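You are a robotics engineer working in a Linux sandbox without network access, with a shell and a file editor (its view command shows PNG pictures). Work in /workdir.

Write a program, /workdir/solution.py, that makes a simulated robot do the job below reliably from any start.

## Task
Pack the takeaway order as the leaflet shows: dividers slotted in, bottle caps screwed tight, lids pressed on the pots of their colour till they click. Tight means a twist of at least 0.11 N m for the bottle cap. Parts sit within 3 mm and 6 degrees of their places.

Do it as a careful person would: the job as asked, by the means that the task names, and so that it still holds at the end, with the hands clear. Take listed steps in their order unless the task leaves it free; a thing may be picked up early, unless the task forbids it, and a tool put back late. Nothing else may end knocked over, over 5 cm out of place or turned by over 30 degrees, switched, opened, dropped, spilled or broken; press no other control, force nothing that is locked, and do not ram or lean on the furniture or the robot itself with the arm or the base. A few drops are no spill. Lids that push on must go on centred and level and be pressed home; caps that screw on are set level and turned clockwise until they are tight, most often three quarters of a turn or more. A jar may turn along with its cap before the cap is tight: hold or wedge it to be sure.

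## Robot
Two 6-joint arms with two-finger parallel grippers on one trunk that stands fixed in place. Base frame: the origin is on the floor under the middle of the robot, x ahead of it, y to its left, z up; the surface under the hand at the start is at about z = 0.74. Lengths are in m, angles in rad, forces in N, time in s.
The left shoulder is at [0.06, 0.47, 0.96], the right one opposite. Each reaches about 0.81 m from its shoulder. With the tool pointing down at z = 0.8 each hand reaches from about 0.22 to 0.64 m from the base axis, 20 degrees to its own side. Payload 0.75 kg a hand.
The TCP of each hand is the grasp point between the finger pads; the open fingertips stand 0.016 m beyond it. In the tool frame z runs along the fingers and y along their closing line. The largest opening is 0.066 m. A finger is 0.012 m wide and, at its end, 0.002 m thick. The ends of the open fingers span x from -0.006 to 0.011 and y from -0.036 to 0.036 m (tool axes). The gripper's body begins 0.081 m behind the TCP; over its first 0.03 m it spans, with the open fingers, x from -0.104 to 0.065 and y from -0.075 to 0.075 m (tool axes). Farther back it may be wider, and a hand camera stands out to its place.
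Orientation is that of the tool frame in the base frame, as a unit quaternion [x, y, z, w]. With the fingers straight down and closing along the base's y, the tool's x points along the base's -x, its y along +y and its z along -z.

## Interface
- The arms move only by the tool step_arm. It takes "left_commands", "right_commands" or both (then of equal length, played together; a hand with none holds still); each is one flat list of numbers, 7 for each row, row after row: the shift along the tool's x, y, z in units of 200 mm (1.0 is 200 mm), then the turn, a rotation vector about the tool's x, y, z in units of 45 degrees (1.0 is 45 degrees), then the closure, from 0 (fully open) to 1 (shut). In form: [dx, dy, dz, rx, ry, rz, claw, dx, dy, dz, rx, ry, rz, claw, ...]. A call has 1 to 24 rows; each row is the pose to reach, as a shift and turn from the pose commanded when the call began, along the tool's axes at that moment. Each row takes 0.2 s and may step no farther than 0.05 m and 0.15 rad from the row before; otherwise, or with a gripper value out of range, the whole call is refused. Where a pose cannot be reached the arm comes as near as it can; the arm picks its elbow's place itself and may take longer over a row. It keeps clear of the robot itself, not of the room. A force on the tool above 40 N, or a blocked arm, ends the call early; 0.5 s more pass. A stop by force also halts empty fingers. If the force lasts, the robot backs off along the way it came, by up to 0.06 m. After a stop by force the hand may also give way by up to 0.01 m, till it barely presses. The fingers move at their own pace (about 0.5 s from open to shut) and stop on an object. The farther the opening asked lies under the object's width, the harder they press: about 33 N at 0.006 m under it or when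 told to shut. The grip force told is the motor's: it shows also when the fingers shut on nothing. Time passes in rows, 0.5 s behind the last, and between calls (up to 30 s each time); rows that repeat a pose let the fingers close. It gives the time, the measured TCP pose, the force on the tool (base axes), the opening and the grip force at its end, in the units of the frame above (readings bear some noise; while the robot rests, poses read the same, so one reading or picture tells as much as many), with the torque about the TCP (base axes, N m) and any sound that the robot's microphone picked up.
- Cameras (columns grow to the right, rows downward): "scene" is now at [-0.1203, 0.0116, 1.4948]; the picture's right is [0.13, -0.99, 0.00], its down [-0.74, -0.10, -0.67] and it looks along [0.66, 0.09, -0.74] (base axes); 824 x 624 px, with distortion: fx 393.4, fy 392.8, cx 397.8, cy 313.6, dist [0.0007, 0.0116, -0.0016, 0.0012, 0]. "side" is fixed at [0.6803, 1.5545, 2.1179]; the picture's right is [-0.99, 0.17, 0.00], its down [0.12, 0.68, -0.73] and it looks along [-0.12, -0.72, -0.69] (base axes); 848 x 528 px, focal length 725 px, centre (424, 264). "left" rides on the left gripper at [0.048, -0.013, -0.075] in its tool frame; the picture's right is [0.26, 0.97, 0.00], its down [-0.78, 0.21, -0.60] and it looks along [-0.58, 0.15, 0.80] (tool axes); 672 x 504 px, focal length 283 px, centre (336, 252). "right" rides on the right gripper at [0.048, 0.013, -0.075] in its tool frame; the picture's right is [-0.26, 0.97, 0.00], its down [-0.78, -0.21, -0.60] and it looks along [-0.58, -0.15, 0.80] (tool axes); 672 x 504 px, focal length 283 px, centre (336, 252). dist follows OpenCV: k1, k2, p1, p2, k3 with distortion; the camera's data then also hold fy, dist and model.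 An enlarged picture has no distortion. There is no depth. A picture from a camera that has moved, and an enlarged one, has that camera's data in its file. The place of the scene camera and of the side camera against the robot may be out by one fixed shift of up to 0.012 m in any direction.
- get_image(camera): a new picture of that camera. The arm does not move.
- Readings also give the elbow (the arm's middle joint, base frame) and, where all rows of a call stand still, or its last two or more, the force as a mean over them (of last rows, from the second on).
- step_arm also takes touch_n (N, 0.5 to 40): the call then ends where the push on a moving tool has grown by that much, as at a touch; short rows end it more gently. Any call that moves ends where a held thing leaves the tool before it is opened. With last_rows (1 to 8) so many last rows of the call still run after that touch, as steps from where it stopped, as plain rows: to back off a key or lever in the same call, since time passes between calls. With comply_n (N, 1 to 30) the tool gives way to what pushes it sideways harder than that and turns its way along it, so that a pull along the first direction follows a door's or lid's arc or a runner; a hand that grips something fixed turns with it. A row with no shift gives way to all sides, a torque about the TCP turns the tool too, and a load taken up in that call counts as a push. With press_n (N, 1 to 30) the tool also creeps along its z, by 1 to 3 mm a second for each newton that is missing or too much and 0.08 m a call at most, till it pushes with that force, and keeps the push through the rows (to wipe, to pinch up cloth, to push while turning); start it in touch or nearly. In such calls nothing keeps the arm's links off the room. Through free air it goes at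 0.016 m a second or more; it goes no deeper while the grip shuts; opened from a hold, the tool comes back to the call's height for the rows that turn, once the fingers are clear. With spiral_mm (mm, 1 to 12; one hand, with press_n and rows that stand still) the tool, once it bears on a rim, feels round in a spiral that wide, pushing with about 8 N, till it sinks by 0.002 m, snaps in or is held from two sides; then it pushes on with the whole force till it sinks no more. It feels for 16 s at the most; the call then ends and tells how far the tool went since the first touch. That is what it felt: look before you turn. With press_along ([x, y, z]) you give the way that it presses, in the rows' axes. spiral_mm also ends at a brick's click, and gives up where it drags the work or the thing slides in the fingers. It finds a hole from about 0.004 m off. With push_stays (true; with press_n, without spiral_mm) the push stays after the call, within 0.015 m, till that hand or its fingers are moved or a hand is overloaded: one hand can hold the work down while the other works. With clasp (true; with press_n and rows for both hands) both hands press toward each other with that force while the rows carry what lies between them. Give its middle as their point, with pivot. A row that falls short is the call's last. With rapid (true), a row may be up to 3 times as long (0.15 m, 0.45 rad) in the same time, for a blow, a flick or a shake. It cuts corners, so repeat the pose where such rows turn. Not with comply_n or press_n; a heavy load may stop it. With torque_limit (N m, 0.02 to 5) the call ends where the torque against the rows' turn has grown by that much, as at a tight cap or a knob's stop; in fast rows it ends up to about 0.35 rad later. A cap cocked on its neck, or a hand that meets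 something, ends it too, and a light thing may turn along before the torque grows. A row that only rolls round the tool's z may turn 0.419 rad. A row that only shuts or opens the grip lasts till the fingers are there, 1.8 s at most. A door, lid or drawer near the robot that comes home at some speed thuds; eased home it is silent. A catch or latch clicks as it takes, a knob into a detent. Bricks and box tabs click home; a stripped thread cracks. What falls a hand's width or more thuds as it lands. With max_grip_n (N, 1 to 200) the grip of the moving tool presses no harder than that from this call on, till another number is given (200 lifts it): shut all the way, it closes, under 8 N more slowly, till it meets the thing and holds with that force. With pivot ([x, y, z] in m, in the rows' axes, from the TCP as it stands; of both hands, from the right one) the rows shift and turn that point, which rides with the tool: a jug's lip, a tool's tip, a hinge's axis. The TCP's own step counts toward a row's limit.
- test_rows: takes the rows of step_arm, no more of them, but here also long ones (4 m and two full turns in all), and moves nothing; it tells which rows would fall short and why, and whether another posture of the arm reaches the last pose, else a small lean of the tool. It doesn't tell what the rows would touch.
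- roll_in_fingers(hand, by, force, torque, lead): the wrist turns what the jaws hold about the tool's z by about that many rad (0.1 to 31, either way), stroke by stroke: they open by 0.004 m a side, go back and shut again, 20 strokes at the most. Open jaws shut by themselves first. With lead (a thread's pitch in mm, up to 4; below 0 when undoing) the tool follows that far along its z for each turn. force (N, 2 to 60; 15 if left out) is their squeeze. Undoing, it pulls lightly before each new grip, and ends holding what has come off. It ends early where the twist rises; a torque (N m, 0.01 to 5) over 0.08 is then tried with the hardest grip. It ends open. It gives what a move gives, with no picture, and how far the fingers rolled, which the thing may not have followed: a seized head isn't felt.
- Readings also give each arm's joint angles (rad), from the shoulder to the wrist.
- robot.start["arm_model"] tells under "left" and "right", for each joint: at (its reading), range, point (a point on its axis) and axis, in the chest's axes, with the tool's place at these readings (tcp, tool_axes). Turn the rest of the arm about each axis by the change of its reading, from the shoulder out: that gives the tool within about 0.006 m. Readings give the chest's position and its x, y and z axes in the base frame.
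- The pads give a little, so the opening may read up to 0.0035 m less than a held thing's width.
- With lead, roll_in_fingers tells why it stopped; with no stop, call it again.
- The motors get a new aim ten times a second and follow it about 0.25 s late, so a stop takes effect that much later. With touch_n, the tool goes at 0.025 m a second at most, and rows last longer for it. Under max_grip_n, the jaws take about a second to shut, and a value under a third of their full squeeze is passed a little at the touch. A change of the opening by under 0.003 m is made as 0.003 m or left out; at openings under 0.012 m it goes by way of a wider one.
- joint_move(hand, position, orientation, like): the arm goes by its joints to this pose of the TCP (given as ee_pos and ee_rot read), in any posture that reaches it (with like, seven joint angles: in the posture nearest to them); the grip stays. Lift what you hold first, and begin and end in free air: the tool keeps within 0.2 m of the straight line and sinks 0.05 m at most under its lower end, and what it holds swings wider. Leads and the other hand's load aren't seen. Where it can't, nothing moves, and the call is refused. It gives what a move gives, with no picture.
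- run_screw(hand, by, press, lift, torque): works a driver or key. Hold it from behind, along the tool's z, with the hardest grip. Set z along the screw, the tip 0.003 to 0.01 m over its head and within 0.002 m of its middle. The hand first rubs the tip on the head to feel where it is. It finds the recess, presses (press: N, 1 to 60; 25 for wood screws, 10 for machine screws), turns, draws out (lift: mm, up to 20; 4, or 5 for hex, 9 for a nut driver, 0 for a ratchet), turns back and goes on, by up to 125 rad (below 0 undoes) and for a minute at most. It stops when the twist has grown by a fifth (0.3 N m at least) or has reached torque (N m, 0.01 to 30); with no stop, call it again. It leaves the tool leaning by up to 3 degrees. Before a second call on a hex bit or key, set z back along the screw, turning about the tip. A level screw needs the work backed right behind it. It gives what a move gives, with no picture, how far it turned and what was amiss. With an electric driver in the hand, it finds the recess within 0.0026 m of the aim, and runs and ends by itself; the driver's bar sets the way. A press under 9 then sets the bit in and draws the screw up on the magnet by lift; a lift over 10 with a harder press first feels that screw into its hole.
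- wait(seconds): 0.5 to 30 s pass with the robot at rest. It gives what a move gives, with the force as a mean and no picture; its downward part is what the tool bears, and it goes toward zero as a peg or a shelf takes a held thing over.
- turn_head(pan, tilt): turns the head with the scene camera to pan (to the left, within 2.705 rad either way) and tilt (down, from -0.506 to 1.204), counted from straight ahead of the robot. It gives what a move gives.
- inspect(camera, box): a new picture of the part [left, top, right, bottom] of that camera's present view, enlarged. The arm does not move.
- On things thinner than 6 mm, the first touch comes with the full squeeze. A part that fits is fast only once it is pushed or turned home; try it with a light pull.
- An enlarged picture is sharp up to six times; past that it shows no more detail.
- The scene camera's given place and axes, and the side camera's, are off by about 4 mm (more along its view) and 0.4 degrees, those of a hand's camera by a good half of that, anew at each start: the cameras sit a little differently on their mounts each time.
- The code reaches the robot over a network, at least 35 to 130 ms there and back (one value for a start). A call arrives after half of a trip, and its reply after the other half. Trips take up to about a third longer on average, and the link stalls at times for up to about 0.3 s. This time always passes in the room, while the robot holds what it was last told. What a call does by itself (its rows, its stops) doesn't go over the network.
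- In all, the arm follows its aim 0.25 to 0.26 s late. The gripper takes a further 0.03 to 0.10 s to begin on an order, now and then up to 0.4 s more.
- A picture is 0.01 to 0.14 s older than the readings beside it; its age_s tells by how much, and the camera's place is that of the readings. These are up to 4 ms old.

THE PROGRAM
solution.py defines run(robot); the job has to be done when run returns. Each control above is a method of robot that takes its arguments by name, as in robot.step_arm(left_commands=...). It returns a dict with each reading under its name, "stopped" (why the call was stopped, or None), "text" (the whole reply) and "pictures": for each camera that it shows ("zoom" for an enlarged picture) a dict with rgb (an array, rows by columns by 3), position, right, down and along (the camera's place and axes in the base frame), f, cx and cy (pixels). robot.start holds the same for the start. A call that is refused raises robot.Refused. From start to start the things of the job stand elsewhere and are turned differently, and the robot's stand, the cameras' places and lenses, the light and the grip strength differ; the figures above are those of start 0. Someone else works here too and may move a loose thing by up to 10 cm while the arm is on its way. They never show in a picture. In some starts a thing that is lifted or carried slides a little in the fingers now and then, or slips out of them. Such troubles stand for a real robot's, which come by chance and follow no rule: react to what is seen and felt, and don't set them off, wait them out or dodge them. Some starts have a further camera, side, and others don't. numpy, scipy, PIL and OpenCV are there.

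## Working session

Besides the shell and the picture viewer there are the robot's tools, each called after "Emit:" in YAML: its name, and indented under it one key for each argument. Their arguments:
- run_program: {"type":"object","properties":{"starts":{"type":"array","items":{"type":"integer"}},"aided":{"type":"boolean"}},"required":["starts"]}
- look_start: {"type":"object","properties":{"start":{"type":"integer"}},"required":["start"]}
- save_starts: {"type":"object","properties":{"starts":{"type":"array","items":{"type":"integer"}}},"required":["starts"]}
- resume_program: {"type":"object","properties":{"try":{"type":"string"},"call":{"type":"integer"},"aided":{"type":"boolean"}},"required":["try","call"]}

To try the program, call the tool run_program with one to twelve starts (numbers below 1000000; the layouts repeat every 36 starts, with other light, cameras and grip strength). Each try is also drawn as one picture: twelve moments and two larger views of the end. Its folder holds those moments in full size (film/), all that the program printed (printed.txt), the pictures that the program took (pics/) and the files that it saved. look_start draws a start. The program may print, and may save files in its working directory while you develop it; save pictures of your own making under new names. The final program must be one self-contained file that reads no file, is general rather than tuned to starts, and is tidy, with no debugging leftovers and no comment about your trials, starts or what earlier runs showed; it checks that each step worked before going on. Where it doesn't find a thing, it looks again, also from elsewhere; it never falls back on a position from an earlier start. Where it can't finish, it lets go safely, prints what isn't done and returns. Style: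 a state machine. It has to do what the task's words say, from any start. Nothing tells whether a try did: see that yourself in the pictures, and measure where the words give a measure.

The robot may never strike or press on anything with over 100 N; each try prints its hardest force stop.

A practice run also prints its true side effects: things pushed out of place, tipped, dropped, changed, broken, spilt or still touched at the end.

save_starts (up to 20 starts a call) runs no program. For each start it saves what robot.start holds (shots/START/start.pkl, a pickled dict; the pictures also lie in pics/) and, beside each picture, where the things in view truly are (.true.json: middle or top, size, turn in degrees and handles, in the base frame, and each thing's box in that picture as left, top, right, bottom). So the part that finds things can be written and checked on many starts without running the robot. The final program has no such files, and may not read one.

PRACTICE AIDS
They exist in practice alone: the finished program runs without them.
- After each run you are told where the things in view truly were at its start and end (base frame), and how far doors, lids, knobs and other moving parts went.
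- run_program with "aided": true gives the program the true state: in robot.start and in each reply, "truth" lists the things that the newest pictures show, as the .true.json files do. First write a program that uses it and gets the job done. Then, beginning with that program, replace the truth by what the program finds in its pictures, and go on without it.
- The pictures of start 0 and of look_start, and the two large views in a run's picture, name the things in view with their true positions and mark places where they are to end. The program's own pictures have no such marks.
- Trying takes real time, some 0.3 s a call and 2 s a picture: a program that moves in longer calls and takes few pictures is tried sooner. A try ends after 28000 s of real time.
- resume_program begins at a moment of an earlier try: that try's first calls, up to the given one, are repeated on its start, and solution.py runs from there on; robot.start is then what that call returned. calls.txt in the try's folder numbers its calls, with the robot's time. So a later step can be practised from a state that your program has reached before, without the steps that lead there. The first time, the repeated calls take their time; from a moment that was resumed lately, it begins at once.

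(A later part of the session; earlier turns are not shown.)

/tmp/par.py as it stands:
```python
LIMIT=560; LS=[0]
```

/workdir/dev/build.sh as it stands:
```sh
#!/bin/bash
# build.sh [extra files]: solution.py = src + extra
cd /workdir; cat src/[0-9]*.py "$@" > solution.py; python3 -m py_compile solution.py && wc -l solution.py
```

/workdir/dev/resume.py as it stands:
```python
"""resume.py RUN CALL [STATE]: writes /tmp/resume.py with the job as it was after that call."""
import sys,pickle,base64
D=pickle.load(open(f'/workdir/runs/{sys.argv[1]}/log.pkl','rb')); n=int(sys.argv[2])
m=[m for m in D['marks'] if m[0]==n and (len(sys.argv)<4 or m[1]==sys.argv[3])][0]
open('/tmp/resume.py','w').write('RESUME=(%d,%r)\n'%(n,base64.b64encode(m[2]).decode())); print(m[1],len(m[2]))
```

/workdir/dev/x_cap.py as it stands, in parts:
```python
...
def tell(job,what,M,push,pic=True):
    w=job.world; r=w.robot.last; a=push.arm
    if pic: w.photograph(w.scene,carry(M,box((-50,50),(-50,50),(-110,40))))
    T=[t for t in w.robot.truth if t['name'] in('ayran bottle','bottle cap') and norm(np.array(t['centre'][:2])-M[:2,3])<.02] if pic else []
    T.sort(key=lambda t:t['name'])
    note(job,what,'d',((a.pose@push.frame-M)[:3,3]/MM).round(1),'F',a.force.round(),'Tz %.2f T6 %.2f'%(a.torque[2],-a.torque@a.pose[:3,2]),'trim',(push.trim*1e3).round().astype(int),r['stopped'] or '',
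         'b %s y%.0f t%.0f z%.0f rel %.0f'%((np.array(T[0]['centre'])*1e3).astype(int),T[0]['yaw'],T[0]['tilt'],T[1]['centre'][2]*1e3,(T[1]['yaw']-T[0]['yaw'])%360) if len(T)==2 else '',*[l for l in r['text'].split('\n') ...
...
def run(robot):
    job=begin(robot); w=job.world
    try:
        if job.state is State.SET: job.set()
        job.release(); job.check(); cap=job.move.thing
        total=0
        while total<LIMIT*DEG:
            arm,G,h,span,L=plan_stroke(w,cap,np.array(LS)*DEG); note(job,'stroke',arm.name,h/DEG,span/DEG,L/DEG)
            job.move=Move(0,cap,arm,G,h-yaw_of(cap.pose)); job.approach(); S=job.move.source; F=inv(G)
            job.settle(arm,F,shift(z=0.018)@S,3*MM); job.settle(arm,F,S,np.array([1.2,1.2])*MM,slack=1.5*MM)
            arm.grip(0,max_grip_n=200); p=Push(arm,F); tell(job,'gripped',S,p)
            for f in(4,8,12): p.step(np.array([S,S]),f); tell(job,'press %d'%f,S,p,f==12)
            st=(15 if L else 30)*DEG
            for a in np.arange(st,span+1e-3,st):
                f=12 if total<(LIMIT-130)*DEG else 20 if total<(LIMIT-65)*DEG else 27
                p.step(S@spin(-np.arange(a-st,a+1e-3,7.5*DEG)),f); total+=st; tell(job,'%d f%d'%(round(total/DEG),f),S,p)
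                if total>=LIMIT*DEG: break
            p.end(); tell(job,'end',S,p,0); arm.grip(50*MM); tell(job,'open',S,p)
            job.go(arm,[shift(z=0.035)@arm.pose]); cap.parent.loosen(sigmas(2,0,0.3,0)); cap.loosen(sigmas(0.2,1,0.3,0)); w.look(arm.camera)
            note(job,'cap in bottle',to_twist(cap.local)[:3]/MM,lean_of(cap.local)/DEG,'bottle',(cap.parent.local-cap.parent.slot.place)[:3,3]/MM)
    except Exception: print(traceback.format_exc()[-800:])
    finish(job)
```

```bash
cd /workdir; python3 dev/resume.py 012_start6 241 SET; sed -i "s/f=12 if total<(LIMIT-130)\*DEG else 20 if total<(LIMIT-65)\*DEG else 27/f=12 if total<500*DEG else 20 if total<640*DEG else 30/; s/st=(15 if L else 30)\*DEG/st=22.5*DEG/; s/note(job,'stroke',arm.name/note(job,'stroke',(arm.joints_for(upright(cap.position,h)@G)).round(2),arm.name/" dev/x_cap.py; sed -i "s/'trim',(push.trim\*1e3).round().astype(int)/'give',(push.give(a.reading)*12e3).round().astype(int),'lag',(a.lag*1e3).round().astype(int)/" dev/x_cap.py; echo "LIMIT=720; LS=[22]" > /tmp/par.py; dev/build.sh dev/harness.py /tmp/resume.py /tmp/par.py dev/x_cap.py
```

```text
SET 270070
1860 solution.py
```

Emit:
resume_program:
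  try: "012_start6"
  call: 241
  aided: true

```text
start 6: the program ran to its end; ended at 470 s after 147 calls; force stops 0; side effects: none; picture: runs/017_start6/film.png
truly, at the start (base frame, m): takeaway carrier middle [0.433, -0.006, 0.757], turned -86.0 degrees; long divider middle [0.328, -0.281, 0.766], turned -88.0 degrees; short divider middle [0.248, -0.285, 0.766], turned -88.0 degrees; short divider middle [0.288, -0.283, 0.766], turned -88.0 degrees; ayran bottle middle [0.533, 0.249, 0.8], turned -108.0 degrees; ayran bottle middle [0.594, 0.148, 0.8], turned 123.0 degrees; ayran bottle middle [0.708, 0.345, 0.8], turned 41.0 degrees; relish pot middle [0.419, -0.339, 0.766], turned -151.0 degrees; mustard pot middle [0.581, -0.148, 0.766], turned -45.0 degrees; herb dip pot middle [0.457, -0.228, 0.766], turned 101.0 degrees; wrapped toast middle [0.384, 0.274, 0.78], turned 180.0 degrees; wrapped toast middle [0.413, 0.429, 0.78], turned 159.0 degrees; bottle cap middle [0.37, 0.175, 0.747], turned 83.0 degrees; bottle cap middle [0.308, -0.016, 0.747], turned -79.0 degrees; bottle cap middle [0.309, 0.122, 0.747], turned 29.0 degrees; red pot lid middle [0.307, -0.084, 0.745], turned -2.0 degrees
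truly, at the end (base frame, m): takeaway carrier middle [0.436, -0.003, 0.757], turned -86.0 degrees; long divider middle [0.436, -0.002, 0.762], turned -86.0 degrees; short divider middle [0.433, 0.03, 0.762], turned 4.0 degrees; short divider middle [0.438, -0.035, 0.762], turned -176.0 degrees; ayran bottle middle [0.466, 0.001, 0.803], turned -140.0 degrees; ayran bottle middle [0.473, -0.066, 0.803], turned 106.0 degrees; ayran bottle middle [0.465, 0.064, 0.803], turned -9.0 degrees; relish pot middle [0.419, -0.339, 0.766], turned -151.0 degrees; mustard pot middle [0.581, -0.148, 0.766], turned -45.0 degrees; herb dip pot middle [0.457, -0.228, 0.766], turned 101.0 degrees; wrapped toast middle [0.427, 0.114, 0.783], turned -176.0 degrees; wrapped toast middle [0.444, -0.119, 0.783], turned 4.0 degrees; bottle cap middle [0.37, 0.175, 0.747], turned 83.0 degrees; bottle cap middle [0.466, 0.001, 0.86], turned -90.0 degrees; bottle cap middle [0.309, 0.122, 0.747], turned 29.0 degrees; red pot lid middle [0.307, -0.084, 0.745], turned -2.0 degrees
Traceback (most recent call last):
  File "solution.py", line 1847, in run
    job.move=Move(0,cap,arm,G,h-yaw_of(cap.pose)); job.approach(); S=job.move.source; F=inv(G)
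                                                   ~~~~~~~~~~~~^^
  File "solution.py", line 1621, in approach
    self.park(self.other(arm))
    ~~~~~~~~~^^^^^^^^^^^^^^^^^
  File "solution.py", line 1547, in park
    self.travel(arm, watching([0.43, 0.08, 0.76], [0.25, 0.48 * arm.side, 1.1]))
    ~~~~~~~~~~~^^^^^^^^^^^^^^^^^^^^^^^^^^^^^^^^^^^^^^^^^^^^^^^^^^^^^^^^^^^^^^^^^
  File "solution.py", line 1540, in travel
    raise Trouble('there is no free way')
<run_path>.Trouble: there is no free way

calls 388 clock 469.5 done 9
```

```bash
cd /workdir; cut -c1-200 runs/017_start6/notes.txt | grep -v "^ *[0-9]* *[0-9.]* *\(sink\|settle\)" | cut -c13- | sed 's/  */ /g'
```

```text
stroke [ 0.97 0.95 0.71 -0.38 1.26 0.84] left 352.5 82.5 22.0
gripped d [ 0.7 -0.1 -3.2] F [-2. 3. 2.] Tz -0.04 T6 -0.00 give [ 0 25 17 18 9 1] lag [ 2 8 17 -5 -12 6] b [470 -2 803] y-132 t0 z863 rel 43
press 4 d [-0. 0.6 -3.3] F [-4. 7. 5.] Tz -0.16 T6 -0.03 give [ 0 25 16 17 9 0] lag [ 1 15 26 5 -8 4] 
press 8 d [ 0. 0.8 -3.4] F [ 10. -14. 14.] Tz 0.09 T6 0.01 give [ 0 25 16 17 9 0] lag [ 3 21 38 5 -12 6] 
press 12 d [-0.3 1.4 -3.5] F [-2. 5. 14.] Tz -0.11 T6 -0.01 give [ 0 25 16 17 9 0] lag [ 5 35 33 9 -5 3] b [469 -1 803] y-132 t0 z863 rel 44
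22 f12 d [-1.3 1.9 -3.7] F [ 12. -14. 8.] Tz 0.09 T6 0.02 give [ 0 25 17 11 14 1] lag [ 2 13 22 4 -4 -3] b [468 -1 803] y-132 t0 z863 rel 21
45 f12 d [-0.9 1.6 -3.8] F [ 3. -4. 5.] Tz 0.06 T6 0.00 give [ 0 25 17 3 16 0] lag [ 2 11 28 -2 -12 -1] b [468 -1 803] y-133 t0 z863 rel 359
68 f12 d [-0.1 0.3 -4.3] F [-9. 10. 11.] Tz 0.07 T6 0.01 give [ 0 25 17 -5 14 0] lag [ 2 43 8 -9 3 -3] b [469 -2 803] y-133 t0 z862 rel 337
end d [-0.7 0.6 -4.3] F [-3. 3. -3.] Tz 0.02 T6 -0.11 give [ 0 25 17 -5 14 0] lag [0 0 0 0 0 0] 
open d [-1.1 1.4 -7.3] F [ 15. -15. -1.] Tz -0.08 T6 -0.05 give [ 0 25 17 -5 14 0] lag [0 0 0 0 0 0] b [468 -1 803] y-133 t0 z863 rel 337
cap in bottle [ -0.0158 0.2445 112.3399] 0.34351609047131565 bottle [-0.2151 -0.0704 0.3716]
stroke [ 0.97 0.94 0.73 -0.38 1.25 0.84] left 352.5 82.5 22.0
gripped d [ 1. -0.4 1.3] F [ 4. -6. 0.] Tz -0.06 T6 -0.01 give [ 0 25 17 18 10 0] lag [ -1 -13 -6 -3 0 0] b [468 -2 803] y-133 t0 z863 rel 337
press 4 d [0. 1. 0.9] F [ 0. -0. 7.] Tz -0.04 T6 0.11 give [ 0 25 17 18 10 0] lag [ 2 33 -10 9 21 -5] 
press 8 d [-0.2 1.3 0.9] F [-5. 8. 9.] Tz -0.05 T6 0.06 give [ 0 25 17 17 10 0] lag [ 3 45 -10 12 25 -9] 
press 12 d [-0.2 1.3 0.7] F [-3. 6. 14.] Tz -0.08 T6 0.10 give [ 0 25 16 17 9 0] lag [ 5 50 1 14 20 -12] b [467 -1 803] y-133 t0 z862 rel 338
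90 f12 d [-0.8 0.5 0.5] F [ 11. -14. 9.] Tz 0.11 T6 0.08 give [ 0 25 17 11 14 1] lag [ 2 19 10 7 8 -16] b [467 -1 803] y-133 t0 z862 rel 315
112 f12 d [-0.9 0.2 0.3] F [ 3. -4. 7.] Tz 0.04 T6 0.05 give [ 0 25 17 3 17 0] lag [ 0 20 8 0 10 -8] b [467 -1 803] y-133 t0 z862 rel 292
135 f12 d [ 0.1 -0.8 0.2] F [-9. 10. 11.] Tz 0.09 T6 0.03 give [ 0 25 17 -5 14 0] lag [ 1 44 4 -11 12 0] b [468 -1 803] y-134 t0 z862 rel 270
end d [-0.2 -0.5 0.2] F [-6. 6. 0.] Tz 0.04 T6 -0.01 give [ 0 25 17 -5 14 0] lag [0 0 0 0 0 0] 
open d [-0.8 -0.1 0.5] F [ 4. -5. 0.] Tz -0.03 T6 0.01 give [ 0 25 17 -5 14 0] lag [0 0 0 0 0 0] b [468 -1 803] y-134 t0 z862 rel 270
cap in bottle [ 0.0456 0.2747 111.5703] 0.20152214441589325 bottle [-0.736 -0.417 0.508]
stroke [ 0.97 0.94 0.74 -0.38 1.25 0.84] left 352.5 82.5 22.0
gripped d [ 0.8 -0.5 -0.1] F [ 2. -5. 6.] Tz 0.08 T6 0.05 give [ 0 25 17 18 10 0] lag [ 2 10 15 -5 -12 4] b [468 -2 803] y-134 t0 z862 rel 270
press 4 d [-0.3 0.1 -0.1] F [ 12. -16. 10.] Tz 0.05 T6 0.01 give [ 0 25 17 18 9 0] lag [ 0 20 16 9 1 -2] 
press 8 d [-0.6 1. -0.5] F [ 5. -6. 12.] Tz -0.01 T6 0.04 give [ 0 25 16 17 9 0] lag [ 1 28 22 10 -1 -2] 
press 12 d [-0.7 1.1 -0.5] F [ 8. -11. 17.] Tz 0.10 T6 0.08 give [ 0 25 16 17 9 0] lag [ 3 39 26 12 0 -5] b [467 -1 803] y-134 t0 z862 rel 270
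158 f12 d [-1.9 1.6 -0.3] F [ 10. -13. 9.] Tz 0.07 T6 0.06 give [ 0 25 17 11 14 1] lag [-1 18 14 5 1 -8] b [467 0 803] y-134 t1 z862 rel 247
180 f12 d [-1.8 1.3 -0.7] F [ 4. -4. 7.] Tz 0.02 T6 0.01 give [ 0 25 17 3 17 0] lag [-2 20 10 0 2 -5] b [467 -1 803] y-135 t0 z862 rel 225
202 f12 d [ 0.2 0. -1. ] F [-10. 10. 14.] Tz 0.07 T6 0.04 give [ 0 25 17 -5 14 0] lag [ 0 43 6 -11 3 -5] b [467 -1 803] y-135 t1 z861 rel 203
end d [ 0.1 0.1 -1. ] F [ 12. -11. 2.] Tz -0.09 T6 -0.12 give [ 0 25 17 -5 14 0] lag [0 0 0 0 0 0] 
open d [-0.7 0.1 -1.5] F [ 9. -11. 0.] Tz -0.04 T6 -0.06 give [ 0 25 17 -5 14 0] lag [0 0 0 0 0 0] b [467 -1 803] y-136 t0 z861 rel 204
cap in bottle [ 0.0467 0.2755 110.8387] 0.1614915125853438 bottle [-0.8144 -0.9033 0.6123]
stroke [ 0.97 0.94 0.74 -0.38 1.24 0.84] left 352.5 82.5 22.0
gripped d [ 0.4 0.1 -1.9] F [-4. 7. 3.] Tz -0.04 T6 0.03 give [ 0 25 16 18 9 0] lag [-2 11 9 -3 -5 -1] b [467 -1 803] y-136 t0 z861 rel 204
press 4 d [ 0.5 0.6 -2.1] F [ 10. -14. 12.] Tz 0.13 T6 0.07 give [ 0 25 16 18 9 0] lag [ 2 20 16 8 2 1] 
press 8 d [ 0.5 0.9 -2.1] F [ 9. -12. 13.] Tz 0.04 T6 0.11 give [ 0 25 16 18 9 0] lag [ 3 28 22 12 2 1] 
press 12 d [ 0.4 1.1 -2.1] F [ 10. -12. 17.] Tz 0.11 T6 0.08 give [ 0 25 16 18 9 0] lag [ 4 38 24 17 7 1] b [467 -1 803] y-136 t0 z861 rel 204
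225 f12 d [-1. 1.6 -2.1] F [ 12. -15. 8.] Tz 0.07 T6 0.00 give [ 0 25 17 11 15 0] lag [ 3 19 10 7 12 -5] b [466 0 803] y-137 t0 z861 rel 182
247 f12 d [-1.8 1.3 -2.7] F [ 4. -4. 7.] Tz 0.00 T6 -0.01 give [ 0 25 17 3 16 0] lag [ 0 18 11 5 7 -8] b [465 0 803] y-138 t0 z861 rel 160
270 f12 d [-0.1 -0.2 -2.4] F [-9. 10. 15.] Tz 0.09 T6 0.04 give [ 0 25 17 -5 14 0] lag [ 2 41 13 -7 2 -7] b [466 -1 803] y-139 t1 z861 rel 139
end d [-0.1 -0.6 -2.5] F [ 15. -15. 3.] Tz -0.05 T6 0.02 give [ 0 25 17 -5 14 0] lag [0 0 0 0 0 0] 
open d [-0.8 -1.3 -2.6] F [ 2. -3. -1.] Tz 0.00 T6 -0.08 give [ 0 25 17 -5 14 0] lag [0 0 0 0 0 0] b [466 -1 803] y-138 t0 z861 rel 138
cap in bottle [ 0.0308 0.2969 110.2759] 0.12768332013938044 bottle [-1.088 -2.117 0.6743]
stroke [ 0.76 0.91 0.79 0.3 1.23 -0.86] right 90.0 90.0 22.0
gripped d [-1. -0.3 1.1] F [-18. -17. -0.] Tz -0.07 T6 0.03 give [ 0 25 16 -14 9 0] lag [ 2 16 -9 -4 9 3] b [465 -2 803] y-138 t0 z861 rel 138
press 4 d [-0.6 0. 0.9] F [1. 1. 8.] Tz 0.07 T6 -0.06 give [ 0 25 16 -14 10 0] lag [-1 23 9 -8 7 -2] 
press 8 d [-0.6 0.1 0.8] F [-5. -4. 11.] Tz -0.01 T6 0.02 give [ 0 25 16 -14 10 0] lag [ -1 32 14 -15 10 -2] 
press 12 d [-0.3 0.4 0.6] F [-13. -12. 14.] Tz -0.13 T6 -0.07 give [ 0 25 16 -14 10 0] lag [ -1 38 23 -20 10 -1] b [465 -1 803] y-138 t0 z861 rel 138
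292 f12 d [-0.9 -0.6 0.6] F [13. 13. 8.] Tz 0.05 T6 -0.02 give [ 0 25 17 -7 15 0] lag [ 1 16 11 -12 16 3] b [465 -2 803] y-138 t0 z861 rel 116
315 f12 d [-0.8 -0.6 0.4] F [9. 9. 8.] Tz 0.05 T6 0.02 give [ 0 25 17 1 16 0] lag [ 1 15 14 -5 13 9] b [465 -2 803] y-139 t0 z860 rel 94
338 f12 d [0.4 0.5 0.3] F [ -8. -10. 12.] Tz 0.07 T6 -0.02 give [ 0 25 17 9 14 0] lag [ 0 40 8 7 15 -2] b [466 -1 803] y-139 t0 z860 rel 71
360 f12 d [0.8 0.9 0.2] F [-10. -14. 11.] Tz 0.09 T6 0.03 give [ 0 25 16 15 8 0] lag [ 2 33 23 5 3 8] b [466 -1 803] y-140 t0 z860 rel 50
end d [0.8 2.1 1.9] F [-14. -20. -5.] Tz 0.09 T6 0.03 give [ 0 25 16 14 8 0] lag [0 0 0 0 0 0] 
open d [0.6 2.2 0.4] F [-7. -9. -2.] Tz 0.06 T6 -0.01 give [ 0 25 16 15 8 0] lag [0 0 0 0 0 0] b [466 1 803] y-140 t0 z860 rel 50
cap in bottle [ 0.0042 0.3439 109.2344] 0.1907602581163857 bottle [-2.2305 -2.433 0.701 ]
stroke [ 0.97 0.93 0.77 -0.38 1.23 0.85] left 352.5 82.5 22.0
```

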